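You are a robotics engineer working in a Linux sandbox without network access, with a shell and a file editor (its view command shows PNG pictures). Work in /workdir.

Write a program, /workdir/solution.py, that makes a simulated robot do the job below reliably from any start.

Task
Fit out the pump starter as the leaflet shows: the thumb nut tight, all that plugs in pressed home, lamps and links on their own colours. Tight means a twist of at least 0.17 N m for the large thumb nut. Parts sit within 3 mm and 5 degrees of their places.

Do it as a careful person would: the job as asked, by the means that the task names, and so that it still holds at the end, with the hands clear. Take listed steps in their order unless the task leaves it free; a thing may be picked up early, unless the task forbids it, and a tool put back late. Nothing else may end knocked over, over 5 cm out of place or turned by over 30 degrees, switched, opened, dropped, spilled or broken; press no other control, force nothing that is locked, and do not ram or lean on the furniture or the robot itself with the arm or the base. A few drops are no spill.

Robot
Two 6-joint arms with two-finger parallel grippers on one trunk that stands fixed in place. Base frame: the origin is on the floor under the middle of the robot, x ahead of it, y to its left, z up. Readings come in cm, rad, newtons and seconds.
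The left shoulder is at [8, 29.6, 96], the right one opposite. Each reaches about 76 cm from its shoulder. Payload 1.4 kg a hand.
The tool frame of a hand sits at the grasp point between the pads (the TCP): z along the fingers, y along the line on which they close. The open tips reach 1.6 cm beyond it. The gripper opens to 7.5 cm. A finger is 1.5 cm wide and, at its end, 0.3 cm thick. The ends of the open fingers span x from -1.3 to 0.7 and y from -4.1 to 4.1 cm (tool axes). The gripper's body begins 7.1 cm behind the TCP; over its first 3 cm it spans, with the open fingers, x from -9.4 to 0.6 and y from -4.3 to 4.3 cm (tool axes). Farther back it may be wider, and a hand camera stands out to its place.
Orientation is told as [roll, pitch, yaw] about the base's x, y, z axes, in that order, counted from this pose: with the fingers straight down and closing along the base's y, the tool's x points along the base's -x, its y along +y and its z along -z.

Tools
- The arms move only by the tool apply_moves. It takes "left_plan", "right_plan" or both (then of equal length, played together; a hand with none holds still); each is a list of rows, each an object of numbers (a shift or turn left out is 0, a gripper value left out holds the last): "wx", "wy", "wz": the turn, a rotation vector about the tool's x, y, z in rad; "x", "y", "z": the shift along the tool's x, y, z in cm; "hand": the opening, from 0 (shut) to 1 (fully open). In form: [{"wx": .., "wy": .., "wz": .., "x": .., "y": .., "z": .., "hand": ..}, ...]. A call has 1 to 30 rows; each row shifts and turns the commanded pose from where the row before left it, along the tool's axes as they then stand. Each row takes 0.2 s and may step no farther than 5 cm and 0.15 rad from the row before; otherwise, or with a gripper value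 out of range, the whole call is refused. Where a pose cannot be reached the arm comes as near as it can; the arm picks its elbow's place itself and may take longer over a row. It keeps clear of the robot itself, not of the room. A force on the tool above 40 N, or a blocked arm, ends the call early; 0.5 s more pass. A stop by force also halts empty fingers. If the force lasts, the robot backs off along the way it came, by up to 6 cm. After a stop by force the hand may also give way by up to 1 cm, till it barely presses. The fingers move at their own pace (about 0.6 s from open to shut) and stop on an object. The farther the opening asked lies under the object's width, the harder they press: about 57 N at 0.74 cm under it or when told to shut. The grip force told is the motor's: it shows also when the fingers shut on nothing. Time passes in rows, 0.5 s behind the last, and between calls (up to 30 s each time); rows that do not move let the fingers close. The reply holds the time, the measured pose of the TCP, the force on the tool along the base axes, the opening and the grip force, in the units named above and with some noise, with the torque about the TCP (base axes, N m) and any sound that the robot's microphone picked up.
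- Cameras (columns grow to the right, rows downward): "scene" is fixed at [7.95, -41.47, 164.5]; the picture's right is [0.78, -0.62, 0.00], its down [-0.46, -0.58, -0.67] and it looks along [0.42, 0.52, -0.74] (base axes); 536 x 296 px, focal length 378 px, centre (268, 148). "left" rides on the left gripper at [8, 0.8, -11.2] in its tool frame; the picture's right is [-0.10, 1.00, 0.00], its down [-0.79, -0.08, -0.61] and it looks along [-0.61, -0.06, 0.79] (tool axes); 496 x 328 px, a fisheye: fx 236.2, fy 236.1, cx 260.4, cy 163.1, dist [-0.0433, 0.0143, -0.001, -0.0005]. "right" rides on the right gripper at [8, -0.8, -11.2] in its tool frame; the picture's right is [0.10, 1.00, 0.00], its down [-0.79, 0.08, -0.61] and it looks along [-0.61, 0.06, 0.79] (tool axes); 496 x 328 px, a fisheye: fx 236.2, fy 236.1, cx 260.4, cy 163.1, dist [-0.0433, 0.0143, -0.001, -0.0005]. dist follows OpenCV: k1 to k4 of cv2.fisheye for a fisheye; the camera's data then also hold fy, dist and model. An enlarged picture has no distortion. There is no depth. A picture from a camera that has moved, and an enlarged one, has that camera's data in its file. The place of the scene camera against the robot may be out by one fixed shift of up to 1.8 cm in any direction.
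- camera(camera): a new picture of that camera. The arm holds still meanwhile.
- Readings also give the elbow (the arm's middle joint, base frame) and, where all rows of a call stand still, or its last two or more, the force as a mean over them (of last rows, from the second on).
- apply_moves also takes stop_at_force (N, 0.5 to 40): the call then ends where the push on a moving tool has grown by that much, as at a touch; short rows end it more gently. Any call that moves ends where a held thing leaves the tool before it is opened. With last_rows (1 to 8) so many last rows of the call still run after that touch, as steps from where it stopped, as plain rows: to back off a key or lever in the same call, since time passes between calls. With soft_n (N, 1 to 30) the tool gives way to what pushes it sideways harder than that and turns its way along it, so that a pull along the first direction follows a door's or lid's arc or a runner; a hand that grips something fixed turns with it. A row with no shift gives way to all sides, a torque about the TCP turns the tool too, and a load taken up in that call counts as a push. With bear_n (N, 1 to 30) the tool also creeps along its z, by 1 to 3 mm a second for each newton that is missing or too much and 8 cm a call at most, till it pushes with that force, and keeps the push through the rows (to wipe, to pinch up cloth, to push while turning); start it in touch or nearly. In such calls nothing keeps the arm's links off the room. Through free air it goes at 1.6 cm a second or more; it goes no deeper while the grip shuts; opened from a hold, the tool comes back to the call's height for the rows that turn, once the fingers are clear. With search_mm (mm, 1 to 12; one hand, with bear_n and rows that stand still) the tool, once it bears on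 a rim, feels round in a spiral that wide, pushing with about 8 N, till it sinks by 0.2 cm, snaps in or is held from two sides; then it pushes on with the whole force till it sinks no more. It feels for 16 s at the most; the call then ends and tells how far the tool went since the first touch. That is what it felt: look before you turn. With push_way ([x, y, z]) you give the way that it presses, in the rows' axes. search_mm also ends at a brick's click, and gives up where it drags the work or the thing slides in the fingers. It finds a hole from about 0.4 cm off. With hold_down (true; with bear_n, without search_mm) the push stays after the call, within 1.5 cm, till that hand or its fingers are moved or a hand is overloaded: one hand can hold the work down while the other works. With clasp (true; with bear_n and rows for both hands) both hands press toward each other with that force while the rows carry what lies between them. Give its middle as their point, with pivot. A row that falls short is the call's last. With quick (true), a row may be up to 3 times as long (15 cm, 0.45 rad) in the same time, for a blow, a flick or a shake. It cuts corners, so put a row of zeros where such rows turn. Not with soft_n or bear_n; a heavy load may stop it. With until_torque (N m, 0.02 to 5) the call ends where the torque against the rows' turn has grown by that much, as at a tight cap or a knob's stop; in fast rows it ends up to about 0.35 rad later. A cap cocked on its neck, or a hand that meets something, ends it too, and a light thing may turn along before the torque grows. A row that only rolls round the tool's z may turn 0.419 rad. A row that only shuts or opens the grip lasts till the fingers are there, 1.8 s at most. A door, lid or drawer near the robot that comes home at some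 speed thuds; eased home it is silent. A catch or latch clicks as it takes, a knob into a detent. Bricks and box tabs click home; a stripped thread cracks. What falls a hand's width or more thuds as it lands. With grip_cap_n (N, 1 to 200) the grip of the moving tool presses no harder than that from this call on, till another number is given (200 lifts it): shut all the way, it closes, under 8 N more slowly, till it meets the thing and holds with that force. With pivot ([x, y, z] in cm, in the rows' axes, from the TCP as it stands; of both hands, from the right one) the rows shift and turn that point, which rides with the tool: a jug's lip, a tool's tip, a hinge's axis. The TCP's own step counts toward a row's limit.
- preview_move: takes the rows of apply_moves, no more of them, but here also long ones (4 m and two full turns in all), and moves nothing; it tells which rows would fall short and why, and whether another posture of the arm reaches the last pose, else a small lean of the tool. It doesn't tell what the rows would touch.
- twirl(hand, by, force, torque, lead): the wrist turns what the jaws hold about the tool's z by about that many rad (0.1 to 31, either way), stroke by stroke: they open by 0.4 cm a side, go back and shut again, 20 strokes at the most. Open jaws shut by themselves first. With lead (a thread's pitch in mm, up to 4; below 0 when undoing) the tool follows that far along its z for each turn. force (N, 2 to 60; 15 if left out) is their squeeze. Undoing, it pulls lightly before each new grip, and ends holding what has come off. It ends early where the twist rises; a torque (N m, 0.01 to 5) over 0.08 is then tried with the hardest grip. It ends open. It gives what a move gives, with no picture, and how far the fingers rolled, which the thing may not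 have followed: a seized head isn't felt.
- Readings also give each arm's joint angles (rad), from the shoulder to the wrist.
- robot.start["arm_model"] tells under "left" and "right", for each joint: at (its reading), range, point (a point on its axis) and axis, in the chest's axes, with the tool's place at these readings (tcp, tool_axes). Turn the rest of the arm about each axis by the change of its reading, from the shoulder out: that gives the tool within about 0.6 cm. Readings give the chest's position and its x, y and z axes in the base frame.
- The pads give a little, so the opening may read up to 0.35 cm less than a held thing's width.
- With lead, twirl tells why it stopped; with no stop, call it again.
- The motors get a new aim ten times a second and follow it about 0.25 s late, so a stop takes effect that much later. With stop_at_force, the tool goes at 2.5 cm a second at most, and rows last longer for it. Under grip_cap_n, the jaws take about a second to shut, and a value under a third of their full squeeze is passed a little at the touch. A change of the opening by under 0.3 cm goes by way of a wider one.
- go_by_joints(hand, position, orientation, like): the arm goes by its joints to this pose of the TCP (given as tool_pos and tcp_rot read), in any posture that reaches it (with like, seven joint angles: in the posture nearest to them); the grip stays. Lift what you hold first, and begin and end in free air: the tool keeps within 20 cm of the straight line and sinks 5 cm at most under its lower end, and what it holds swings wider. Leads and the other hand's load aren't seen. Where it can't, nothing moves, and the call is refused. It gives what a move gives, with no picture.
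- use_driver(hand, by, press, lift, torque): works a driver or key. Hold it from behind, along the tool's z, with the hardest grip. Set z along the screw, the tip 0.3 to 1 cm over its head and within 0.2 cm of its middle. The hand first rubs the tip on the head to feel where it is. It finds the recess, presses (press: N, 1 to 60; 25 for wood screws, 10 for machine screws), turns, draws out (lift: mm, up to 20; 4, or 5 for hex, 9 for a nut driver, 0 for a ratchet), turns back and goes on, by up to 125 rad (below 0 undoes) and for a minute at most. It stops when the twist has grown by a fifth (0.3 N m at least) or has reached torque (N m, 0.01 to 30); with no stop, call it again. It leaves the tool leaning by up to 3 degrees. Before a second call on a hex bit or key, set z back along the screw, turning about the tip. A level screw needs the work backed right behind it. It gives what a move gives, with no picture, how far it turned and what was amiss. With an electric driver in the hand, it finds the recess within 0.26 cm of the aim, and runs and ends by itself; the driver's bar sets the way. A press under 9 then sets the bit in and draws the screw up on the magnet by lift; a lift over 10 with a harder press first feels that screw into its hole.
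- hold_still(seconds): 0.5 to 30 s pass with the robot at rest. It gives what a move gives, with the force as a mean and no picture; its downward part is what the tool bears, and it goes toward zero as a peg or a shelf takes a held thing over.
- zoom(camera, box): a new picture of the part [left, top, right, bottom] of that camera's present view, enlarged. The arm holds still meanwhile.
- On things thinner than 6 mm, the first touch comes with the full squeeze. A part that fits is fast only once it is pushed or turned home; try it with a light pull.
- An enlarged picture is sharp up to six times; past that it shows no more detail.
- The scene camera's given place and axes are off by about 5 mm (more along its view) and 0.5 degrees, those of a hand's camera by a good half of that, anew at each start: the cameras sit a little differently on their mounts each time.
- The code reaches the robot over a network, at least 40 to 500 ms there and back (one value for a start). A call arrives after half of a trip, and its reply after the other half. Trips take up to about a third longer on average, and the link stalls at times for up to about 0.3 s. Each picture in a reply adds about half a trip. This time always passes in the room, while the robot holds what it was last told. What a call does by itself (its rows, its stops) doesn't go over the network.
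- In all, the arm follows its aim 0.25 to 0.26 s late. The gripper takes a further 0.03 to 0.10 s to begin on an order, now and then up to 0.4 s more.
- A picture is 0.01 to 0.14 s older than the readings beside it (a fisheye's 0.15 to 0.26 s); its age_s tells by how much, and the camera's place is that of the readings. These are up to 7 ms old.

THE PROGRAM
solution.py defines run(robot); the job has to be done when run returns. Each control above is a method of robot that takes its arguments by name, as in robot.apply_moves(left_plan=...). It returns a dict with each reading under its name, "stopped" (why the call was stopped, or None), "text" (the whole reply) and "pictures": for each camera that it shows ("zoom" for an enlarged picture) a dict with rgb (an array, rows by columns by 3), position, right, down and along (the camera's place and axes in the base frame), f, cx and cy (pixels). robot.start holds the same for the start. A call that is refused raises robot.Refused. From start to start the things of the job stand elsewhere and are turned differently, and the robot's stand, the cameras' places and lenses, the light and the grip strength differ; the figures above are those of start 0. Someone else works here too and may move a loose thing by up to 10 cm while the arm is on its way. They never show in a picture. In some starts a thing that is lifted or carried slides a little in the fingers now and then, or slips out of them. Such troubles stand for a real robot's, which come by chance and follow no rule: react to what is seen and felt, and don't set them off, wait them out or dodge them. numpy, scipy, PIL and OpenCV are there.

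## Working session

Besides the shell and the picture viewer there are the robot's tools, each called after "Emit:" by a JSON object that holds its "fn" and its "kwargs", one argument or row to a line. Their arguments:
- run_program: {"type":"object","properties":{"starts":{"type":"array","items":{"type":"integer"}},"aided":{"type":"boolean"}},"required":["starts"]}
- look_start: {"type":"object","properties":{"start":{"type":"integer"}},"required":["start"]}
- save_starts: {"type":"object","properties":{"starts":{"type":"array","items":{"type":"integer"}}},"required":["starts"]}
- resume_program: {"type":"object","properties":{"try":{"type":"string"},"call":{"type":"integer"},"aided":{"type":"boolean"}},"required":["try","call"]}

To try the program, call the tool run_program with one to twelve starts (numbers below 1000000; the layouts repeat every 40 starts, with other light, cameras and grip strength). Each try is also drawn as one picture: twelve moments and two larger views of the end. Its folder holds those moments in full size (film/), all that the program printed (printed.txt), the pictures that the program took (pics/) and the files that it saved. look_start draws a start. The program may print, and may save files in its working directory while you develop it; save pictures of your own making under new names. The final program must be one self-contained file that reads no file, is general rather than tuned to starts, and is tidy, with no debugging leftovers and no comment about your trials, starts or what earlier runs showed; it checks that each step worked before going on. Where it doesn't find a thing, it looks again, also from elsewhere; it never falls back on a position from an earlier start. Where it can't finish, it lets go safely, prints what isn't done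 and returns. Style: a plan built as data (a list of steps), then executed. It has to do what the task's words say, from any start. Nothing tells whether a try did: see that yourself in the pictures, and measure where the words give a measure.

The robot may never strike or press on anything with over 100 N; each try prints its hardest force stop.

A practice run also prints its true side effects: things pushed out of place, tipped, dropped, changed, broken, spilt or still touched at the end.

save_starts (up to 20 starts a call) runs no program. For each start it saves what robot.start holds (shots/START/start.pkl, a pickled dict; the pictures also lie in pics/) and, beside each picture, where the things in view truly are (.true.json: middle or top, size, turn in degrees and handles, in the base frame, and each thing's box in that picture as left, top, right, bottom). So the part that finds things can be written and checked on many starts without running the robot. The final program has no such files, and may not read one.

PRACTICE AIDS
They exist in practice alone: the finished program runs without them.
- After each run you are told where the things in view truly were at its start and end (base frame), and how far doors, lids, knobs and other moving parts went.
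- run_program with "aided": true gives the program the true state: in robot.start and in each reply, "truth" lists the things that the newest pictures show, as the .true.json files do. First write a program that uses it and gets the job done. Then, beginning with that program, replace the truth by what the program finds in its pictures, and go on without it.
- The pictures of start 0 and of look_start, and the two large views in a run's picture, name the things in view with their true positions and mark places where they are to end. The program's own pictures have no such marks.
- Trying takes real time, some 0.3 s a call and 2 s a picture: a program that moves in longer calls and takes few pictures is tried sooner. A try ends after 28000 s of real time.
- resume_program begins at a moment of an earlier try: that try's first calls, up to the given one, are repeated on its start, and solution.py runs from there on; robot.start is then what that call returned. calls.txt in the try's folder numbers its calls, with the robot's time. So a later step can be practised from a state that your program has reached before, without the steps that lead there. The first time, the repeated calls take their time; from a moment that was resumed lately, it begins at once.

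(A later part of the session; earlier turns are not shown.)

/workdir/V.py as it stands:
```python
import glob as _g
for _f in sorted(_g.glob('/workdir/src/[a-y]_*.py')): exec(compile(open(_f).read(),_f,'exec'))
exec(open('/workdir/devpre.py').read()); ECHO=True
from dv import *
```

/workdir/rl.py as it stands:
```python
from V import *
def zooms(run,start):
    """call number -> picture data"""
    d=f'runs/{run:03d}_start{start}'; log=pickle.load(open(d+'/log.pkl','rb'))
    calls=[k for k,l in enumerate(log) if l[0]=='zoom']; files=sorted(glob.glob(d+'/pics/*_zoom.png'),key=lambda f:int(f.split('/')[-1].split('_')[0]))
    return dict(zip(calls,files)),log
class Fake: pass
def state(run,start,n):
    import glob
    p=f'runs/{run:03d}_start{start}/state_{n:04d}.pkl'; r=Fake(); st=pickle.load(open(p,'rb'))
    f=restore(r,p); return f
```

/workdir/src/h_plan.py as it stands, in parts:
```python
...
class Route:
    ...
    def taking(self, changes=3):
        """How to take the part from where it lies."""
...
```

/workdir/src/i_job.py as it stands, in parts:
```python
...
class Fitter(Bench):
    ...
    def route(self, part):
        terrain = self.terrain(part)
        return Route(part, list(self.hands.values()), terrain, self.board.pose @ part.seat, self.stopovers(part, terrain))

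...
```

Emit:
{"fn": "run_program", "kwargs": {
  "starts": [40,41,42,43,44,45,46,48]
}}

```text
start 40: the program ran to its end; ended at 437 s after 193 calls; force stops 0; side effects: ps strap is still touched; picture: runs/020_start40/film.png
truly, at the start (base frame, cm): start capacitor middle [71.5, 37.8, 77.6], turned -73.0 degrees; run capacitor middle [67.0, 30.7, 77.6], turned -89.0 degrees; capacitor strap middle [65.2, -18.4, 76.0], turned -92.0 degrees; fuse carrier middle [55.1, 30.7, 76.5], turned -71.0 degrees; plug-in relay middle [47.7, 28.2, 76.7], turned -71.0 degrees; fuse carrier middle [56.9, 25.3, 76.5], turned -71.0 degrees; plug-in relay middle [49.5, 22.9, 76.7], turned -71.0 degrees; red pilot lamp middle [47.6, -13.3, 76.3], turned -119.0 degrees; red link plug middle [40.2, -14.4, 76.2], turned -119.0 degrees; yellow pilot lamp middle [45.5, -17.1, 76.3], turned -119.0 degrees; yellow link plug middle [44.6, -6.3, 76.2], turned -119.0 degrees; green pilot lamp middle [49.7, -9.4, 76.3], turned -119.0 degrees; blue link plug middle [42.4, -10.4, 76.2], turned -119.0 degrees; large thumb nut middle [63.4, -10.1, 74.7], turned -114.0 degrees; lamp block middle [45.0, -11.8, 74.7], turned -119.0 degrees; fuse block middle [52.5, 26.8, 74.7], turned -71.0 degrees
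truly, at the end (base frame, cm): start capacitor middle [65.1, 15.8, 78.8], turned -143.0 degrees; run capacitor middle [65.1, 9.4, 78.8], turned -144.0 degrees; capacitor strap middle [27.3, -30.4, 99.9], turned 1.0 degrees; fuse carrier middle [55.1, 30.7, 76.5], turned -71.0 degrees; plug-in relay middle [47.7, 28.2, 76.7], turned -71.0 degrees; fuse carrier middle [56.9, 25.3, 76.5], turned -71.0 degrees; plug-in relay middle [49.5, 22.9, 76.7], turned -71.0 degrees; red pilot lamp middle [47.6, -13.3, 76.3], turned -119.0 degrees; red link plug middle [40.2, -14.4, 76.2], turned -119.0 degrees; yellow pilot lamp middle [45.5, -17.1, 76.3], turned -119.0 degrees; yellow link plug middle [44.6, -6.3, 76.2], turned -119.0 degrees; green pilot lamp middle [49.7, -9.4, 76.3], turned -119.0 degrees; blue link plug middle [42.4, -10.4, 76.2], turned -119.0 degrees; large thumb nut middle [63.4, -10.1, 74.7], turned -114.0 degrees; brown mailer left front ear middle [41.8, -39.5, 74.1], turned to -0.0 degrees (shut 90.0, open 0.0); brown mailer left inner wall middle [50.5, -31.6, 74.1], turned to 0.0 degrees (shut 90.0, open 0.0)
truly, parts that move: brown mailer left front ear turns from 90 (shut) to 0 (open) degrees: -0 at the start, -0 to -0 on the way, -0 at the end; brown mailer left inner wall turns from 90 (shut) to 0 (open) degrees: 0 at the start, 0 to 0 on the way, 0 at the end
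strap: it does not stay in one place
strap: there is no place for it as it sits in the fingers
strap: there is no place for it as it sits in the fingers
strap: there is no place for it as it sits in the fingers
Giving up (there is no place for it as it sits in the fingers). Not done: strap, thumb nut, first fuse carrier, second fuse carrier, first relay, second relay, green lamp, yellow lamp, red lamp, blue link, yellow link, red link

start 41: the program ran to its end; ended at 2297 s after 1604 calls; force stops 0; side effects: none; picture: runs/020_start41/film.png
truly, at the start (base frame, cm): start capacitor middle [59.9, 27.9, 77.6], turned -93.0 degrees; run capacitor middle [69.0, 26.8, 77.6], turned -87.0 degrees; capacitor strap middle [69.1, -15.7, 76.0], turned -108.0 degrees; fuse carrier middle [50.1, 34.4, 76.5], turned -86.0 degrees; plug-in relay middle [42.4, 33.8, 76.7], turned -86.0 degrees; fuse carrier middle [50.5, 28.8, 76.5], turned -86.0 degrees; plug-in relay middle [42.8, 28.2, 76.7], turned -86.0 degrees; red pilot lamp middle [47.1, -10.0, 76.3], turned -77.0 degrees; red link plug middle [42.3, -15.8, 76.2], turned -77.0 degrees; yellow pilot lamp middle [48.1, -14.3, 76.3], turned -77.0 degrees; yellow link plug middle [40.3, -6.8, 76.2], turned -77.0 degrees; green pilot lamp middle [46.2, -5.7, 76.3], turned -77.0 degrees; blue link plug middle [41.3, -11.3, 76.2], turned -77.0 degrees; large thumb nut middle [60.7, -16.1, 74.7], turned -85.0 degrees; brown mailer left front ear middle [41.8, -39.5, 74.1], turned to -0.0 degrees (shut 90.0, open 0.0); brown mailer front wall middle [41.7, -51.0, 74.1], turned to 0.0 degrees (shut 90.0, open 0.0)
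truly, at the end (base frame, cm): start capacitor middle [65.1, 15.8, 78.8], turned -142.0 degrees; run capacitor middle [65.1, 9.4, 78.8], turned -116.0 degrees; capacitor strap middle [65.1, 12.6, 82.1], turned -88.0 degrees; fuse carrier middle [64.3, -0.7, 77.5], turned -90.0 degrees; plug-in relay middle [58.9, 16.4, 77.7], turned -90.0 degrees; fuse carrier middle [64.3, 3.8, 77.6], turned -90.0 degrees; plug-in relay middle [58.9, 11.2, 77.7], turned -90.0 degrees; red pilot lamp middle [58.4, 6.4, 77.3], turned -39.0 degrees; red link plug middle [54.6, 14.2, 77.2], turned -90.0 degrees; yellow pilot lamp middle [58.3, 2.5, 77.3], turned -98.0 degrees; yellow link plug middle [54.6, 9.0, 77.2], turned -90.0 degrees; green pilot lamp middle [58.3, -1.4, 77.3], turned -94.0 degrees; blue link plug middle [54.7, 3.8, 77.2], turned -90.0 degrees; large thumb nut middle [65.1, 12.6, 83.1], turned -116.0 degrees; brown mailer left front ear middle [41.8, -39.5, 74.1], turned to -0.0 degrees (shut 90.0, open 0.0); brown mailer left inner wall middle [50.5, -31.6, 74.1], turned to 0.0 degrees (shut 90.0, open 0.0)
truly, parts that move: brown mailer left front ear turns from 90 (shut) to 0 (open) degrees: -0 at the start, -0 to -0 on the way, -0 at the end; brown mailer front wall turns from 90 (shut) to 0 (open) degrees: 0 at the start, 0 to 0 on the way, 0 at the end; brown mailer left inner wall turns from 90 (shut) to 0 (open) degrees: 0 at the start, 0 to 0 on the way, 0 at the end
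start capacitor: it does not go into its place
second fuse carrier: the fingers did not close on it
second fuse carrier: the fingers did not close on it

start 42: the program ran to its end; ended at 345 s after 213 calls; force stops 0; side effects: none; picture: runs/020_start42/film.png
truly, at the start (base frame, cm): start capacitor middle [58.1, 38.5, 77.6], turned -73.0 degrees; run capacitor middle [65.7, 31.8, 77.6], turned -104.0 degrees; capacitor strap middle [66.7, -9.9, 76.0], turned -115.0 degrees; fuse carrier middle [50.7, 29.8, 76.5], turned -55.0 degrees; plug-in relay middle [44.3, 25.4, 76.7], turned -55.0 degrees; fuse carrier middle [53.9, 25.2, 76.5], turned -55.0 degrees; plug-in relay middle [47.5, 20.8, 76.7], turned -55.0 degrees; red pilot lamp middle [52.7, -15.4, 76.3], turned -86.0 degrees; red link plug middle [47.1, -20.4, 76.2], turned -86.0 degrees; yellow pilot lamp middle [53.1, -19.8, 76.3], turned -86.0 degrees; yellow link plug middle [46.4, -11.3, 76.2], turned -86.0 degrees; green pilot lamp middle [52.4, -11.0, 76.3], turned -86.0 degrees; blue link plug middle [46.8, -15.9, 76.2], turned -86.0 degrees; large thumb nut middle [59.3, -8.6, 74.7], turned -105.0 degrees; fuse block middle [49.4, 25.5, 74.7], turned -55.0 degrees; lamp block middle [49.8, -15.6, 74.7], turned -86.0 degrees
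truly, at the end (base frame, cm): start capacitor middle [65.1, 15.8, 78.8], turned -141.0 degrees; run capacitor middle [65.1, 9.4, 78.8], turned -149.0 degrees; capacitor strap middle [59.0, 7.1, 76.7], turned -159.0 degrees; fuse carrier middle [50.7, 29.8, 76.5], turned -55.0 degrees; plug-in relay middle [44.3, 25.4, 76.7], turned -55.0 degrees; fuse carrier middle [53.9, 25.2, 76.5], turned -55.0 degrees; plug-in relay middle [47.5, 20.8, 76.7], turned -55.0 degrees; red pilot lamp middle [52.7, -15.4, 76.3], turned -86.0 degrees; red link plug middle [47.1, -20.4, 76.2], turned -86.0 degrees; yellow pilot lamp middle [53.1, -19.8, 76.3], turned -86.0 degrees; yellow link plug middle [46.4, -11.3, 76.2], turned -86.0 degrees; green pilot lamp middle [52.4, -11.0, 76.3], turned -86.0 degrees; blue link plug middle [46.8, -15.9, 76.2], turned -86.0 degrees; large thumb nut middle [59.3, -8.6, 74.7], turned -105.0 degrees; brown mailer left front ear middle [41.8, -39.5, 74.1], turned to -0.0 degrees (shut 90.0, open 0.0); fuse block middle [49.4, 25.5, 74.7], turned -55.0 degrees
truly, parts that move: brown mailer left front ear turns from 90 (shut) to 0 (open) degrees: -0 at the start, -0 to -0 on the way, -0 at the end; brown mailer left inner wall turns from 90 (shut) to 0 (open) degrees: 0 at the start, 0 to 0 on the way, 0 at the end
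strap: the fingers did not close on it
strap: it is not where it was
strap: it is not where it was
strap: it is not where it was
Giving up (it is not where it was). Not done: strap, thumb nut, first fuse carrier, second fuse carrier, first relay, second relay, green lamp, yellow lamp, red lamp, blue link, yellow link, red link

start 43: the program ran to its end; ended at 1546 s after 1174 calls; force stops 0; side effects: none; picture: runs/020_start43/film.png
truly, at the start (base frame, cm): start capacitor middle [74.2, 30.3, 77.6], turned -57.0 degrees; run capacitor middle [64.5, 24.3, 77.6], turned -66.0 degrees; capacitor strap middle [65.2, -10.3, 76.0], turned -85.0 degrees; fuse carrier middle [49.0, 33.3, 76.5], turned -104.0 degrees; plug-in relay middle [41.4, 35.2, 76.7], turned -104.0 degrees; fuse carrier middle [47.6, 27.8, 76.5], turned -104.0 degrees; plug-in relay middle [40.0, 29.8, 76.7], turned -104.0 degrees; red pilot lamp middle [51.0, -11.2, 76.3], turned -95.0 degrees; red link plug middle [44.7, -15.3, 76.2], turned -95.0 degrees; yellow pilot lamp middle [50.6, -15.6, 76.3], turned -95.0 degrees; yellow link plug middle [45.5, -6.1, 76.2], turned -95.0 degrees; green pilot lamp middle [51.4, -6.8, 76.3], turned -95.0 degrees; blue link plug middle [45.1, -10.7, 76.2], turned -95.0 degrees; large thumb nut middle [57.9, -14.5, 74.7], turned -52.0 degrees; brown mailer left front ear middle [41.8, -39.5, 74.1], turned to -0.0 degrees (shut 90.0, open 0.0); fuse block middle [44.8, 31.4, 74.7], turned -104.0 degrees
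truly, at the end (base frame, cm): start capacitor middle [65.1, 15.8, 78.8], turned -117.0 degrees; run capacitor middle [65.1, 9.4, 78.8], turned -150.0 degrees; capacitor strap middle [65.1, 12.6, 82.1], turned -88.0 degrees; fuse carrier middle [64.3, -0.6, 77.5], turned -90.0 degrees; plug-in relay middle [58.9, 16.4, 77.7], turned -90.0 degrees; fuse carrier middle [64.3, 3.8, 77.5], turned -90.0 degrees; plug-in relay middle [58.8, 11.2, 77.7], turned -90.0 degrees; red pilot lamp middle [58.4, 6.4, 77.3], turned -53.0 degrees; red link plug middle [54.6, 14.2, 77.2], turned -90.0 degrees; yellow pilot lamp middle [58.3, 2.5, 77.3], turned -121.0 degrees; yellow link plug middle [54.6, 9.0, 77.2], turned -90.0 degrees; green pilot lamp middle [58.4, -1.4, 77.3], turned -89.0 degrees; blue link plug middle [54.7, 3.8, 77.2], turned -90.0 degrees; large thumb nut middle [65.1, 12.6, 83.1], turned -164.0 degrees; fuse block middle [44.8, 31.4, 74.7], turned -104.0 degrees; brown mailer left front ear middle [41.8, -39.5, 74.1], turned to -0.0 degrees (shut 90.0, open 0.0)
truly, parts that move: brown mailer left front ear turns from 90 (shut) to 0 (open) degrees: -0 at the start, -0 to -0 on the way, -0 at the end; brown mailer left inner wall turns from 90 (shut) to 0 (open) degrees: 0 at the start, 0 to 0 on the way, 0 at the end
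thumb nut: it is not where it was

start 44: the program did not end by itself; ended at 188 s after 143 calls; force stops 0; side effects: none; picture: runs/020_start44/film.png
truly, at the start (base frame, cm): start capacitor middle [51.2, 32.7, 77.6], turned -108.0 degrees; run capacitor middle [64.8, 25.5, 77.6], turned -60.0 degrees; capacitor strap middle [66.4, -15.5, 76.0], turned -107.0 degrees; fuse carrier middle [47.3, 23.7, 76.5], turned -80.0 degrees; plug-in relay middle [39.6, 22.3, 76.7], turned -80.0 degrees; fuse carrier middle [48.3, 18.2, 76.5], turned -80.0 degrees; plug-in relay middle [40.6, 16.8, 76.7], turned -80.0 degrees; red pilot lamp middle [47.2, -1.8, 76.3], turned -65.0 degrees; red link plug middle [43.7, -8.5, 76.2], turned -65.0 degrees; yellow pilot lamp middle [49.1, -5.8, 76.3], turned -65.0 degrees; yellow link plug middle [39.8, -0.2, 76.2], turned -65.0 degrees; green pilot lamp middle [45.3, 2.2, 76.3], turned -65.0 degrees; blue link plug middle [41.8, -4.4, 76.2], turned -65.0 degrees; large thumb nut middle [59.2, -5.5, 74.7], turned -124.0 degrees; brown mailer left front ear middle [41.8, -39.5, 74.1], turned to -0.0 degrees (shut 90.0, open 0.0); fuse block middle [44.2, 20.3, 74.7], turned -80.0 degrees
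truly, at the end (base frame, cm): start capacitor middle [65.1, 15.8, 78.8], turned -132.0 degrees; run capacitor middle [65.1, 9.4, 78.8], turned -77.0 degrees; capacitor strap middle [66.4, -15.5, 76.0], turned -107.0 degrees; fuse carrier middle [47.3, 23.7, 76.5], turned -80.0 degrees; plug-in relay middle [39.6, 22.3, 76.7], turned -80.0 degrees; fuse carrier middle [48.3, 18.2, 76.5], turned -80.0 degrees; plug-in relay middle [40.6, 16.8, 76.7], turned -80.0 degrees; red pilot lamp middle [47.2, -1.8, 76.3], turned -65.0 degrees; red link plug middle [43.7, -8.5, 76.2], turned -65.0 degrees; yellow pilot lamp middle [49.1, -5.8, 76.3], turned -65.0 degrees; yellow link plug middle [39.8, -0.2, 76.2], turned -65.0 degrees; green pilot lamp middle [45.3, 2.2, 76.3], turned -65.0 degrees; blue link plug middle [41.8, -4.4, 76.2], turned -65.0 degrees; large thumb nut middle [59.2, -5.5, 74.7], turned -124.0 degrees; pump starter leaflet middle [84.5, 16.1, 87.3], turned -102.0 degrees; fuse block middle [44.2, 20.3, 74.7], turned -80.0 degrees
truly, parts that move: brown mailer left front ear turns from 90 (shut) to 0 (open) degrees: -0 at the start, -0 to -0 on the way, -0 at the end; brown mailer left inner wall turns from 90 (shut) to 0 (open) degrees: 0 at the start, 0 to 0 on the way, 0 at the end

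start 45: the program ran to its end; ended at 1534 s after 1141 calls; force stops 0; side effects: none; picture: runs/020_start45/film.png
truly, at the start (base frame, cm): start capacitor middle [63.1, 36.0, 77.6], turned -94.0 degrees; run capacitor middle [65.1, 25.6, 77.6], turned -96.0 degrees; capacitor strap middle [67.4, -13.7, 76.0], turned -98.0 degrees; fuse carrier middle [52.1, 34.3, 76.5], turned -63.0 degrees; plug-in relay middle [45.1, 30.7, 76.7], turned -63.0 degrees; fuse carrier middle [54.6, 29.3, 76.5], turned -63.0 degrees; plug-in relay middle [47.7, 25.7, 76.7], turned -63.0 degrees; red pilot lamp middle [47.2, -9.3, 76.3], turned -80.0 degrees; red link plug middle [42.1, -14.9, 76.2], turned -80.0 degrees; yellow pilot lamp middle [48.0, -13.6, 76.3], turned -80.0 degrees; yellow link plug middle [40.5, -5.8, 76.2], turned -80.0 degrees; green pilot lamp middle [46.4, -5.0, 76.3], turned -80.0 degrees; blue link plug middle [41.3, -10.4, 76.2], turned -80.0 degrees; large thumb nut middle [55.1, -14.0, 74.7], turned -91.0 degrees; brown mailer left front ear middle [41.8, -39.5, 74.1], turned to -0.0 degrees (shut 90.0, open 0.0); brown mailer front wall middle [41.7, -51.0, 74.1], turned to 0.0 degrees (shut 90.0, open 0.0)
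truly, at the end (base frame, cm): start capacitor middle [65.0, 15.8, 78.8], turned -135.0 degrees; run capacitor middle [65.1, 9.4, 78.8], turned 167.0 degrees; capacitor strap middle [61.6, 14.9, 75.5], turned -84.0 degrees; fuse carrier middle [64.3, -0.6, 77.5], turned -90.0 degrees; plug-in relay middle [58.9, 16.4, 77.7], turned -90.0 degrees; fuse carrier middle [64.3, 3.8, 77.5], turned -90.0 degrees; plug-in relay middle [58.9, 11.2, 77.7], turned -90.0 degrees; red pilot lamp middle [58.3, 6.4, 77.3], turned -40.0 degrees; red link plug middle [54.6, 14.2, 77.2], turned -90.0 degrees; yellow pilot lamp middle [58.3, 2.5, 77.3], turned -60.0 degrees; yellow link plug middle [54.6, 9.0, 77.2], turned -90.0 degrees; green pilot lamp middle [58.3, -1.4, 77.3], turned -70.0 degrees; blue link plug middle [54.6, 3.8, 77.2], turned -90.0 degrees; large thumb nut middle [65.1, 12.6, 83.1], turned -5.0 degrees; brown mailer left front ear middle [41.8, -39.5, 74.1], turned to -0.0 degrees (shut 90.0, open 0.0); brown mailer left inner wall middle [50.5, -31.6, 74.1], turned to 0.0 degrees (shut 90.0, open 0.0)
truly, parts that move: brown mailer left front ear turns from 90 (shut) to 0 (open) degrees: -0 at the start, -0 to -0 on the way, -0 at the end; brown mailer front wall turns from 90 (shut) to 0 (open) degrees: 0 at the start, 0 to 0 on the way, 0 at the end; brown mailer left inner wall turns from 90 (shut) to 0 (open) degrees: 0 at the start, 0 to 0 on the way, 0 at the end

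start 46: the program ran to its end; ended at 1600 s after 1212 calls; force stops 0; side effects: none; picture: runs/020_start46/film.png
truly, at the start (base frame, cm): start capacitor middle [68.2, 38.2, 77.6], turned -56.0 degrees; run capacitor middle [61.7, 26.5, 77.6], turned -71.0 degrees; capacitor strap middle [66.4, -18.0, 76.0], turned -112.0 degrees; fuse carrier middle [49.8, 24.5, 76.5], turned -109.0 degrees; plug-in relay middle [42.5, 27.1, 76.7], turned -109.0 degrees; fuse carrier middle [48.0, 19.2, 76.5], turned -109.0 degrees; plug-in relay middle [40.6, 21.8, 76.7], turned -109.0 degrees; red pilot lamp middle [44.9, -13.7, 76.3], turned -90.0 degrees; red link plug middle [38.9, -18.3, 76.2], turned -90.0 degrees; yellow pilot lamp middle [44.9, -18.1, 76.3], turned -90.0 degrees; yellow link plug middle [38.9, -9.1, 76.2], turned -90.0 degrees; green pilot lamp middle [44.9, -9.3, 76.3], turned -90.0 degrees; blue link plug middle [38.9, -13.7, 76.2], turned -90.0 degrees; large thumb nut middle [66.8, -8.9, 74.7], turned -54.0 degrees; lamp block middle [41.9, -13.7, 74.7], turned -90.0 degrees; fuse block middle [45.5, 23.1, 74.7], turned -109.0 degrees
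truly, at the end (base frame, cm): start capacitor middle [65.1, 15.8, 78.8], turned -116.0 degrees; run capacitor middle [65.1, 9.4, 78.8], turned -119.0 degrees; capacitor strap middle [65.1, 12.6, 82.1], turned -88.0 degrees; fuse carrier middle [64.3, -0.6, 77.5], turned -90.0 degrees; plug-in relay middle [58.9, 16.4, 77.7], turned -90.0 degrees; fuse carrier middle [64.2, 3.9, 77.6], turned -90.0 degrees; plug-in relay middle [58.9, 11.2, 77.7], turned -90.0 degrees; red pilot lamp middle [58.4, 6.4, 77.3], turned -59.0 degrees; red link plug middle [54.6, 14.2, 77.2], turned -90.0 degrees; yellow pilot lamp middle [58.4, 2.5, 77.3], turned -141.0 degrees; yellow link plug middle [54.6, 8.9, 77.2], turned -90.0 degrees; green pilot lamp middle [58.3, -1.4, 77.3], turned -130.0 degrees; blue link plug middle [54.6, 3.8, 77.2], turned -90.0 degrees; large thumb nut middle [65.1, 12.6, 83.1], turned -88.0 degrees; fuse block middle [45.7, 23.1, 74.7], turned -110.0 degrees; brown mailer left front ear middle [41.8, -39.5, 74.1], turned to -0.0 degrees (shut 90.0, open 0.0)
truly, parts that move: brown mailer left front ear turns from 90 (shut) to 0 (open) degrees: -0 at the start, -0 to -0 on the way, -0 at the end; brown mailer left inner wall turns from 90 (shut) to 0 (open) degrees: 0 at the start, 0 to 0 on the way, 0 at the end

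start 48: the program ran to its end; ended at 1693 s after 1239 calls; force stops 0; side effects: none; picture: runs/020_start48/film.png
truly, at the start (base frame, cm): start capacitor middle [73.1, 35.9, 77.6], turned -82.0 degrees; run capacitor middle [63.3, 25.7, 77.6], turned -103.0 degrees; fuse carrier middle [53.0, 34.4, 76.5], turned -114.0 degrees; plug-in relay middle [45.9, 37.6, 76.7], turned -114.0 degrees; fuse carrier middle [50.7, 29.3, 76.5], turned -114.0 degrees; plug-in relay middle [43.6, 32.5, 76.7], turned -114.0 degrees; red pilot lamp middle [49.4, -6.9, 76.3], turned -88.0 degrees; red link plug middle [43.6, -11.7, 76.2], turned -88.0 degrees; yellow pilot lamp middle [49.6, -11.2, 76.3], turned -88.0 degrees; yellow link plug middle [43.2, -2.5, 76.2], turned -88.0 degrees; green pilot lamp middle [49.2, -2.5, 76.3], turned -88.0 degrees; blue link plug middle [43.4, -7.1, 76.2], turned -88.0 degrees; large thumb nut middle [55.5, -12.7, 74.7], turned -93.0 degrees; brown mailer left front ear middle [41.8, -39.5, 74.1], turned to -0.0 degrees (shut 90.0, open 0.0); fuse block middle [48.6, 33.3, 74.7], turned -114.0 degrees; brown mailer front wall middle [41.7, -51.0, 74.1], turned to 0.0 degrees (shut 90.0, open 0.0)
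truly, at the end (base frame, cm): start capacitor middle [65.1, 15.8, 78.8], turned -133.0 degrees; run capacitor middle [65.1, 9.4, 78.8], turned 171.0 degrees; capacitor strap middle [65.1, 12.6, 82.1], turned -88.0 degrees; fuse carrier middle [64.3, -0.6, 77.5], turned -90.0 degrees; plug-in relay middle [58.9, 16.4, 77.7], turned -90.0 degrees; fuse carrier middle [64.3, 3.8, 77.5], turned -90.0 degrees; plug-in relay middle [58.9, 11.2, 77.7], turned -90.0 degrees; red pilot lamp middle [58.3, 6.4, 77.3], turned -70.0 degrees; red link plug middle [54.6, 14.1, 77.2], turned -90.0 degrees; yellow pilot lamp middle [58.3, 2.5, 77.3], turned -60.0 degrees; yellow link plug middle [54.6, 8.9, 77.2], turned -90.0 degrees; green pilot lamp middle [58.4, -1.4, 77.3], turned -101.0 degrees; blue link plug middle [54.6, 3.8, 77.2], turned -90.0 degrees; large thumb nut middle [65.1, 12.6, 83.1], turned 164.0 degrees; brown mailer left front ear middle [41.8, -39.5, 74.1], turned to -0.0 degrees (shut 90.0, open 0.0); fuse block middle [48.7, 33.4, 74.7], turned -113.0 degrees
truly, parts that move: brown mailer left front ear turns from 90 (shut) to 0 (open) degrees: -0 at the start, -0 to -0 on the way, -0 at the end; brown mailer front wall turns from 90 (shut) to 0 (open) degrees: 0 at the start, 0 to 0 on the way, 0 at the end; brown mailer left inner wall turns from 90 (shut) to 0 (open) degrees: 0 at the start, 0 to 0 on the way, 0 at the end; brown mailer left wall top turns from 90 (shut) to 0 (open) degrees: 0 at the start, 0 to 0 on the way, 0 at the end
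```

```bash
cd /workdir; ls runs/020_start44 | tail -8; cat runs/020_start44/printed.txt | tail; tail -5 runs/020_start44/calls.txt; for s in 41 43 45 46 48; do tail -1 runs/020_start$s/lines.txt; done; ./L 20 44 | tail -5
```

```text
lines.txt
pics
printed.txt
solution.py
state_0049.pkl
state_0084.pkl
state_0104.pkl
state_0143.pkl
139 183.4 s apply_moves
140 184.2 s apply_moves
141 186.4 s apply_moves
142 187.4 s hold_still
143 187.7 s zoom
[1603 2869s] path right 1 0.23
[1173 2290s] path right 1 0.21
[1140 2193s] path right 1 0.25
[1211 2146s] path right 1 0.22
[1238 2311s] path right 1 0.22
[138] grip start capacitor [.85] 22 [.003 -. -.004 . .001 -.]
[138] at [.086 -.058 .035 .016 -.017 -.006]
[143] track left board .8 214 [.083 .115 .03 .001 .001 .004]
[143] confirm start capacitor .55 27 [.033 .014 -.025 .01 .009 .002]
[143] CHECK done 143
```

```bash
cd /workdir; ./L 20 40 | sed -n '/confirm start cap/,$p' | cut -c1-170 | head -70
```

```text
[133] confirm start capacitor .31 17 [-.042 .003 -.263 .003 -.005 .]
[133] CHECK done 133
[133] taking strap 11.92 right 17 [65.142 -18.537 76.8 2.336 1.963 .565]
[133] path left 1 1.15
[134] path right 1 1.17
[138] track right strap rest .9 122 [-.458 -.647 .359 -.006 .009 -.016]
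[138] locate strap .9 79 [.056 -.009 .02 -.003 -. .001]
[138] taking strap 11.163 right 17 [64.834 -19.175 76.643 -1.64 1.885 .235]
[138] path right 1 .63
[143] track right strap rest .78 115 [.18 -.003 .429 .002 -.012 .008]
[143] locate strap .79 77 [.019 .072 .03 .002 -. -.002]
[143] taking strap 11.672 right 17 [64.889 -18.68 76.756 2.089 2.035 .448]
[143] path right 3 .63
[148] track right strap rest .88 104 [-.068 .069 .072 .006 -.019 -.001]
[148] locate strap .86 70 [-.023 -.081 .001 -. -. -.002]
[148] taking strap 11.231 right 17 [64.811 -19.195 76.643 -1.643 1.883 .236]
[148] path right 1 .46
[152] track right strap rest .85 116 [.052 -.181 .125 -.007 -.016 .005]
[152] track right lamp block .95 61 [-.373 -.388 -.296 .006 -.007 .011]
[152] locate strap .87 77 [.023 .205 .019 -.002 -. -.003]
[152] TROUBLE strap it does not stay in one place
[152] CHECK trouble 152
[154] taking strap 11.26 right 17 [64.825 -19.532 76.943 -1.304 1.95 .608]
[154] path right 3 .71
[158] track right strap rest .78 116 [.11 .049 -.08 .004 -.008 -.008]
[158] track right board .7 88 [-.354 -.162 .15 .009 -.004 -.002]
[158] track right fuse block .78 29 [-.02 -.087 .154 .014 -.001 .006]
[158] locate strap .78 80 [.128 -.122 .004 .002 -.001 -.004]
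[158] taking strap 11.504 right 17 [65.085 -18.719 76.756 2.101 2.02 .446]
[158] path right 1 .58
[162] track right strap rest .8 92 [-.145 .065 -.081 -.006 -.015 .002]
[162] locate strap .88 72 [-.059 .031 .001 -.001 -. .001]
[162] taking strap 11.431 right 17 [64.917 -18.634 76.756 2.098 2.023 .446]
[169] track right strap rest .83 217 [.005 .177 .14 .028 -.061 .015]
[169] locate strap .84 152 [-.081 -.101 -.015 .008 -.003 -.004]
[181] settled [-.259 -.07 -.067 -.004 .011 .001]
[182] closed 2.16 2.273 56.8 [.202 -.021 -.007 .002 -.01 -.001]
[186] lifted [.001 -.125 2.479 -.004 .004 -.001]
[188] grip strap [.89] 241 [-.366 -.278 .037 -.023 .003 -.004]
[188] CHECK held 188
[188] placing 0 inf 17
[188] placing 0 inf 37
[188] placing 0 inf 38
[188] placing 0 inf 38
[188] TROUBLE strap there is no place for it as it sits in the fingers
[188] CHECK trouble 188
[189] placing 0 inf 1
[189] placing 0 inf 17
[189] placing 0 inf 37
[189] placing 0 inf 38
[189] TROUBLE strap there is no place for it as it sits in the fingers
[189] CHECK trouble 189
[190] placing 0 inf 1
[190] placing 0 inf 17
[190] placing 0 inf 37
[190] placing 0 inf 38
[190] TROUBLE strap there is no place for it as it sits in the fingers
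[190] CHECK trouble 190
[191] path left 1 .24
[192] path right 1 1.15
```

```bash
cd /workdir; dmesg 2>/dev/null | tail -5; free -m; python - <<'EOF'
import re,collections
for s in (43,46):
    L=[l.split() for l in open(f'runs/020_start{s}/calls.txt')]; L=[(int(l[0]),float(l[1]),l[3]) for l in L if l and l[0].isdigit()]
    c=collections.defaultdict(lambda:[0,0.])
    for a,b in zip(L,L[1:]): k=(a[2],b[2]); c[k][0]+=1; c[k][1]+=b[1]-a[1]
    print(s,{k:(n,round(t)) for k,(n,t) in c.items()})
EOF
cat > t_mem.py <<'EOF'
from rl import *
import resource,cProfile,pstats
f=state(20,44,143); print(resource.getrusage(0).ru_maxrss/1e3)
pr=cProfile.Profile(); pr.enable()
r=f.route(f.things['strap']); m=r.taking(); pr.disable(); print(m.cost,resource.getrusage(0).ru_maxrss/1e3)
pstats.Stats(pr).sort_stats('cumtime').print_stats(14)
EOF
OMP_NUM_THREADS=1 python t_mem.py | cut -c1-150 | grep -v "^$"
```

```text
               total        used        free      shared  buff/cache   available
Mem:            3984         287        3775          13          91        3697
Swap:              0           0           0
43 {('apply_moves', 'apply_moves'): (739, 982), ('apply_moves', 'hold_still'): (137, 144), ('hold_still', 'zoom'): (137, 8), ('zoom', 'apply_moves'): (137, 397), ('hold_still', 'hold_still'): (5, 6), ('zoom', 'zoom'): (18, 8)}
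46 {('apply_moves', 'apply_moves'): (783, 1059), ('apply_moves', 'hold_still'): (132, 142), ('hold_still', 'zoom'): (132, 11), ('zoom', 'apply_moves'): (132, 364), ('hold_still', 'hold_still'): (13, 14), ('zoom', 'zoom'): (19, 8)}
99.804
10.149521750925432 1420.82
         325051 function calls (324993 primitive calls) in 3.777 seconds
   Ordered by: cumulative time
   List reduced from 185 to 14 due to restriction <14>
   ncalls  tottime  percall  cumtime  percall filename:lineno(function)
        1    0.000    0.000    3.146    3.146 /workdir/src/i_job.py:79(route)
        1    0.002    0.002    3.073    3.073 /workdir/src/h_plan.py:167(__init__)
        1    0.044    0.044    3.072    3.072 /workdir/src/h_plan.py:64(grasps_of)
        2    2.151    1.075    2.717    1.358 /workdir/src/b_solid.py:28(gap)
     3057    0.744    0.000    0.744    0.000 {method 'reduce' of 'numpy.ufunc' objects}
        1    0.000    0.000    0.631    0.631 /workdir/src/h_plan.py:191(taking)
       30    0.001    0.000    0.629    0.021 /workdir/src/h_plan.py:172(stances)
       60    0.016    0.000    0.628    0.010 /workdir/src/h_plan.py:130(best_stances)
       32    0.006    0.000    0.596    0.019 /workdir/src/h_plan.py:110(stance_costs)
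      454    0.000    0.000    0.567    0.001 {method 'max' of 'numpy.ndarray' objects}
       74    0.223    0.003    0.376    0.005 /workdir/src/h_plan.py:49(clearance)
        1    0.000    0.000    0.362    0.362 /workdir/src/h_plan.py:183(deepen)
       55    0.002    0.000    0.211    0.004 /workdir/src/h_plan.py:103(strain)
```

```bash
cd /workdir; sed -n 1,104p src/b_solid.py; sed -n 1,185p src/d_vision.py
```

```text
# ---------------------------------------------------------------- solid models

class Solid:
    """A convex piece of one colour: the hull of `points`, grown by the radius `bevel`."""

    def __init__(self, points, colour, bevel=0.0, outlined=True):
        self.points = np.asarray(points, float)
        self.colour, self.bevel, self.outlined = colour, bevel, outlined
        planes = ConvexHull(self.points).equations
        self.planes = planes[np.unique(planes.round(3) + 0.0, axis=0, return_index=True)[1]]
        self.planes[:, 3] -= bevel
        self.centre = (self.points.min(0) + self.points.max(0)) / 2
        self.radius = norm(self.points - self.centre, axis=1).max() + bevel

    def entry(self, eye, rays, margin=0.0):
        """How far along each unit ray from the eye the solid, grown by margin, begins; inf for a miss."""
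        result = np.full(len(rays), np.inf)
        offset = self.centre - eye
        near = offset @ offset - (rays @ offset) ** 2 < (self.radius + 2 * abs(margin)) ** 2
        if near.any():
            slope = rays[near] @ self.planes[:, :3].T
            reach = -(self.planes[:, :3] @ eye + self.planes[:, 3] - margin) / np.where(slope == 0, 1e-12, slope)
            first = np.where(slope < 0, reach, 0).max(1)
            last = np.where(slope >= 0, reach, np.inf).min(1)
            result[near] = np.where(first < last, first, np.inf)
        return result

    def gap(self, points):
        """A lower bound of each point's distance from the solid; below zero inside."""
        return (points @ self.planes[:, :3].T + self.planes[:, 3]).max(-1)

    def outline(self, eye):
        """The silhouette seen from the eye, as pairs of indices into the points."""
        along = unit(self.centre - eye)
        right = unit(np.cross(along, [0.31, 0.53, 0.79]))
        rays = self.points - eye
        depth = rays @ along
        if depth.min() < 0.5:
            return np.zeros((0, 2), int)
        flat = np.stack([rays @ right, rays @ np.cross(along, right)], 1) / depth[:, None]
        ring = cv2.convexHull((1000 * flat).astype(np.float32), returnPoints=False)[:, 0]
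        return np.stack([ring, np.roll(ring, -1)], 1)


Mark = namedtuple("Mark", "points facing colour")
Body = namedtuple("Body", "solids marks", defaults=[()])


def ring_of(x, y, radius, count=32):
    angles = np.arange(count) * 2 * math.pi / count
    return np.stack([x + radius * np.cos(angles), y + radius * np.sin(angles)], 1)


def at_height(outline, z):
    return np.c_[outline, np.full(len(outline), z)]


def block(x, y, length, width, z0, z1, colour, bevel=0.0, corner=0.0):
    """An upright box, `length` along x, with rounded edges and perhaps rounder upright corners."""
    corner = max(corner, bevel)
    outline = []
    for k, (sx, sy) in enumerate([(1, 1), (-1, 1), (-1, -1), (1, -1)]):
        for angle in np.linspace(k, k + 1, 5 if corner > bevel else 1) * math.pi / 2:
            outline.append([x + sx * (length / 2 - corner) + (corner - bevel) * math.cos(angle),
                            y + sy * (width / 2 - corner) + (corner - bevel) * math.sin(angle)])
    return Solid(np.r_[at_height(outline, z0 + bevel), at_height(outline, z1 - bevel)], colour, bevel)


def lathe(x, y, profile, colour, bevel=0.0):
    """A round piece about an upright axis; the profile lists (radius, height) before the bevel is added."""
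    return Solid(np.concatenate([at_height(ring_of(x, y, r), z) for r, z in profile]), colour, bevel)


def drum(x, y, radius, z0, z1, colour, bevel=0.0):
    return lathe(x, y, [(radius - bevel, z0 + bevel), (radius - bevel, z1 - bevel)], colour, bevel)


def circle_mark(x, y, z, radius, colour=SHINY):
    return Mark(at_height(ring_of(x, y, radius, 24), z), UP, colour)


def moved(body, frame):
    solids = [Solid(carry(frame, s.points), s.colour, s.bevel, s.outlined) for s in body.solids]
    return Body(solids, [Mark(carry(frame, m.points), frame[:3, :3] @ m.facing, m.colour) for m in body.marks])


def joined(*bodies):
    return Body([s for b in bodies for s in b.solids], [m for b in bodies for m in b.marks])


def first_hits(scene, eye, rays, margin=0.0, skip=None):
    """For rays from the eye into a list of (body, pose): the distance to the first solid and its colour."""
    depth, colour = np.full(len(rays), np.inf), np.full(len(rays), -1)
    for body, frame in scene:
        local_eye, local_rays = carry(inv(frame), eye), rays @ frame[:3, :3]
        for solid in body.solids:
            entry = solid.entry(local_eye, local_rays, margin)
            if skip is not None:
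                entry[skip == id(solid)] = np.inf
            nearer = entry < depth
            depth[nearer], colour[nearer] = entry[nearer], solid.colour
    return depth, colour


# ---------------------------------------------------------------- pictures and model fitting

def colour_features(rgb):
    logs = np.log(np.asarray(rgb, np.float32) + 10)
    return np.stack([logs[..., 0] - logs[..., 1], logs[..., 2] - logs[..., 1], logs.mean(-1)], -1)


def colour_table():
    """For each of 64^3 colours, the probability of each material."""
    levels = np.arange(64) * 4 + 1.5
    features = colour_features(np.stack(np.meshgrid(levels, levels, levels, indexing="ij"), -1).reshape(-1, 3))
    table = np.full((len(features), len(MATERIALS)), 1e-5, np.float32)
    for material, shades in SHADES.items():
        for share, *numbers in shades:
            whiten = np.zeros((3, 3), np.float32)
            whiten[np.triu_indices(3)] = numbers[3:]
            distance = (((features - np.float32(numbers[:3])) @ whiten) ** 2).sum(1)
            table[:, material] += share * whiten.diagonal().prod() * (1 + distance / 8) ** -5.5
    table[-1, GLARE] = 1e6
    return table / table.sum(1, keepdims=True)


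class Picture:
    """An undistorted picture, with blurred copies of its colours and of its material maps."""
    WAYS = 6
    table = None

    def __init__(self, data, gain=1.0):
        if Picture.table is None:
            Picture.table = colour_table()
        self.rgb, self.f = data["rgb"], data["f"]
        self.centre = np.array([data["cx"], data["cy"]]) - 0.5
        self.size = np.array(self.rgb.shape[1::-1])
        self.smooth = cv2.GaussianBlur(self.rgb.astype(np.float32), (0, 0), 0.8)
        self.set_gain(gain)

    def set_gain(self, gain):
        level = np.clip(self.smooth * gain / 4, 0, 63).astype(np.int32)
        self.index = level[..., 0] * 4096 + level[..., 1] * 64 + level[..., 2]
        self.index[self.smooth[..., :2].min(2) > 246] = len(Picture.table) - 1
        self.maps = {}

    def material(self, colour, blur=0.0):
        if (colour, blur) not in self.maps:
            self.maps[colour, blur] = (cv2.GaussianBlur(self.material(colour), (0, 0), blur) if blur else
                                       Picture.table[:, LOOK_ALIKE.get(colour, [colour])].sum(1)[self.index])
        return self.maps[colour, blur]

    def edge_map(self, way, reach):
        """How clear an edge, lying across one of the WAYS, comes within so many pixels of each place."""
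        if "edges" not in self.maps:
            shade = np.sqrt(self.smooth + 10)
            slopes = np.stack([cv2.Sobel(shade, -1, *order, scale=0.25) for order in ((1, 0), (0, 1))], -1)
            angles = np.arange(self.WAYS) * math.pi / self.WAYS
            across = norm(slopes @ np.float32([np.cos(angles), np.sin(angles)]), axis=2)
            self.maps["edges"] = across / (across + 0.6) * (across / (across.max(2, keepdims=True) + 1e-6)) ** 4
        near = cv2.dilate(np.ascontiguousarray(self.maps["edges"][..., way]), np.ones((reach + 1, reach + 1)))
        return cv2.GaussianBlur(near, (0, 0), reach / 2)

    def pixels(self, points):
        return self.f * points[..., :2] / np.maximum(points[..., 2:], 0.1) + self.centre

    def shows(self, pixels, border=2):
        return ((pixels > border) & (pixels < self.size - 1 - border)).all(-1)


def sample(image, pixels):
    return cv2.remap(image, np.ascontiguousarray(pixels, np.float32), None, cv2.INTER_LINEAR, borderMode=cv2.BORDER_REPLICATE)


def pixels_of(picture, frames, points):
    """Where the points show for each of a stack of poses in the camera frame."""
    seen = np.float32(frames[:, :3]).reshape(-1, 4) @ np.float32(np.c_[points, np.ones(len(points))].T)
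    x, y, z = seen.reshape(len(frames), 3, -1).transpose(1, 0, 2)
    scale = picture.f / np.maximum(z, 0.1)
    return np.dstack([x * scale + float(picture.centre[0]), y * scale + float(picture.centre[1])])


Edges = namedtuple("Edges", "points outward colours")


def spread(starts, ends, spacing):
    """Evenly spaced places along a chain of segments: the segment and the fraction of each."""
    lengths = norm(ends - starts, axis=1)
    total = np.r_[0, np.cumsum(lengths)]
    count = max(int(total[-1] / spacing), 6)
    places = (np.arange(count) + 0.5) * total[-1] / count
    index = np.searchsorted(total, places) - 1
    return index, (places - total[index]) / lengths[index]


def edge_points(piece, eye, pairs, fractions):
    """Points on the edges of a solid or a mark, and the way that leads outward across the line of sight."""
    starts, ends = piece.points[pairs[:, 0]], piece.points[pairs[:, 1]]
    points = starts + fractions[:, None] * (ends - starts)
    outward = unit(np.cross(ends - starts, points - eye))
    outward *= np.sign((outward * (points - piece.points.mean(0))).sum(1) + 1e-9)[:, None]
    return points + getattr(piece, "bevel", 0.0) * outward, outward


def body_edges(body, eye, spacing, around=(), in_view=None):
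    """Samples of the body's edges that show from the eye, `spacing` rad apart, all in the body's frame."""
    found = [np.zeros((0, 8))]
    for piece in list(body.solids) + list(body.marks):
        solid, middle = isinstance(piece, Solid), piece.points.mean(0)
        if solid:
            pairs = piece.outline(eye) if piece.outlined else []
        else:
            index = np.arange(len(piece.points))
            pairs = np.stack([index, np.roll(index, -1)], 1) if unit(eye - middle) @ piece.facing > 0.15 else []
        if len(pairs):
            index, fractions = spread(*piece.points[pairs.T], spacing * norm(middle - eye))
            labels = [piece.colour, id(piece) if solid else 0]
            found.append(np.c_[np.hstack(edge_points(piece, eye, pairs[index], fractions)),
                               np.tile(labels, (len(index), 1))])
    rows = np.concatenate(found)
    if in_view is not None:
        rows = rows[in_view(rows[:, :3])]
    points, outward, colours, owners = rows[:, :3], rows[:, 3:6], rows[:, 6].astype(int), rows[:, 7].astype(np.int64)
    own = [(body, np.eye(4))]
    distance, rays = norm(points - eye, axis=1), unit(points - eye)
    keep = first_hits(own, eye, rays, -0.03, owners)[0] > distance - 0.12
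    keep &= first_hits(around, eye, rays, 0.06)[0] > distance - 0.6
    behind = first_hits(own + list(around), eye, unit(points + 0.08 * outward - eye), 0.0, owners)[1]
    keep &= (behind != colours) | (colours < 0) | (owners == 0)
    return Edges(points[keep], outward[keep], colours[keep])


def visible_edges(picture, body, cam_body, others, spacing=7.0):
    def in_view(points):
        seen = carry(cam_body, points)
        return picture.shows(picture.pixels(seen), 4) & (seen[:, 2] > 2)

    body_cam = inv(cam_body)
    around = [(other, body_cam @ frame) for other, frame in others]
    return body_edges(body, body_cam[:3, 3], spacing / picture.f, around, in_view)


def project_edges(picture, edges, cam_body):
    points = carry(cam_body, edges.points)
    pixels = picture.pixels(points)
    outward = edges.outward @ cam_body[:3, :3].T
    return points, pixels, unit(outward[:, :2])


def find_edges(picture, pixels, normals, colours, stride, reach=6):
    """Looks across each predicted edge; returns the distance to the real one in pixels, and a weight."""
    steps = np.arange(-reach - 2, reach + 3) * stride
    lines = pixels[:, None] + steps[None, :, None] * normals[:, None]
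    inside = np.full(lines.shape[:2], 0.5, np.float32)
    for colour in np.unique(colours[colours >= 0]):
        inside[colours == colour] = sample(picture.material(colour, 0.5 * stride), lines[colours == colour])
    inside[~picture.shows(lines, 0)] = np.nan
    drop = np.nan_to_num(np.clip(inside[:, :-4] - inside[:, 4:], 0, 1))
    if stride > 1.5:
        strength = np.nan_to_num(np.clip(inside[:, 1:-3] - inside[:, 3:-1], 0, 1))
        score = strength
    else:
        sideways = normals[:, None, ::-1] * [1.5, -1.5]
        shade = np.sqrt(sum(sample(picture.smooth, lines + k * sideways) for k in (-1, 0, 1)) / 3 + 10)
        strength = norm(shade[:, 3:-1] - shade[:, 1:-3], axis=2)
        score = strength / (strength + 0.6) * np.where(colours[:, None] < 0, 0.7, 0.25 + 0.75 * drop)
    peaks = (strength[:, 1:-1] >= strength[:, :-2]) & (strength[:, 1:-1] > strength[:, 2:])
    rating = score[:, 1:-1] * peaks * np.exp(-0.5 * (np.arange(1 - reach, reach) / (0.6 * reach)) ** 2)
    best, rows = rating.argmax(1) + 1, np.arange(len(pixels))
    before, here, after = (strength[rows, best + k] for k in (-1, 0, 1))
    fine = np.clip(0.5 * (before - after) / np.minimum(before - 2 * here + after, -1e-6), -0.5, 0.5)
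    return (best - reach + fine) * stride, score[rows, best] * peaks[rows, best - 1]


def pixel_slopes(picture, edges, cam_body):
    """How a small nudge of the body, in its own frame, moves each edge along its normal in the picture."""
    points, _, normals = project_edges(picture, edges, cam_body)
    slope = np.c_[normals, -(normals * points[:, :2]).sum(1) / points[:, 2]] * picture.f / points[:, 2:]
    slope = slope @ cam_body[:3, :3]
    return np.c_[slope, np.cross(edges.points, slope)]


def colour_along(picture, pixels, colours, blur=0.0):
    """The probability of each sample's own material; the last axis of pixels but one runs over the samples."""
    result = np.ones(pixels.shape[:-1], np.float32)
    for colour in np.unique(colours[colours >= 0]):
        result[:, colours == colour] = sample(picture.material(colour, blur), pixels[:, colours == colour])
    return result
```

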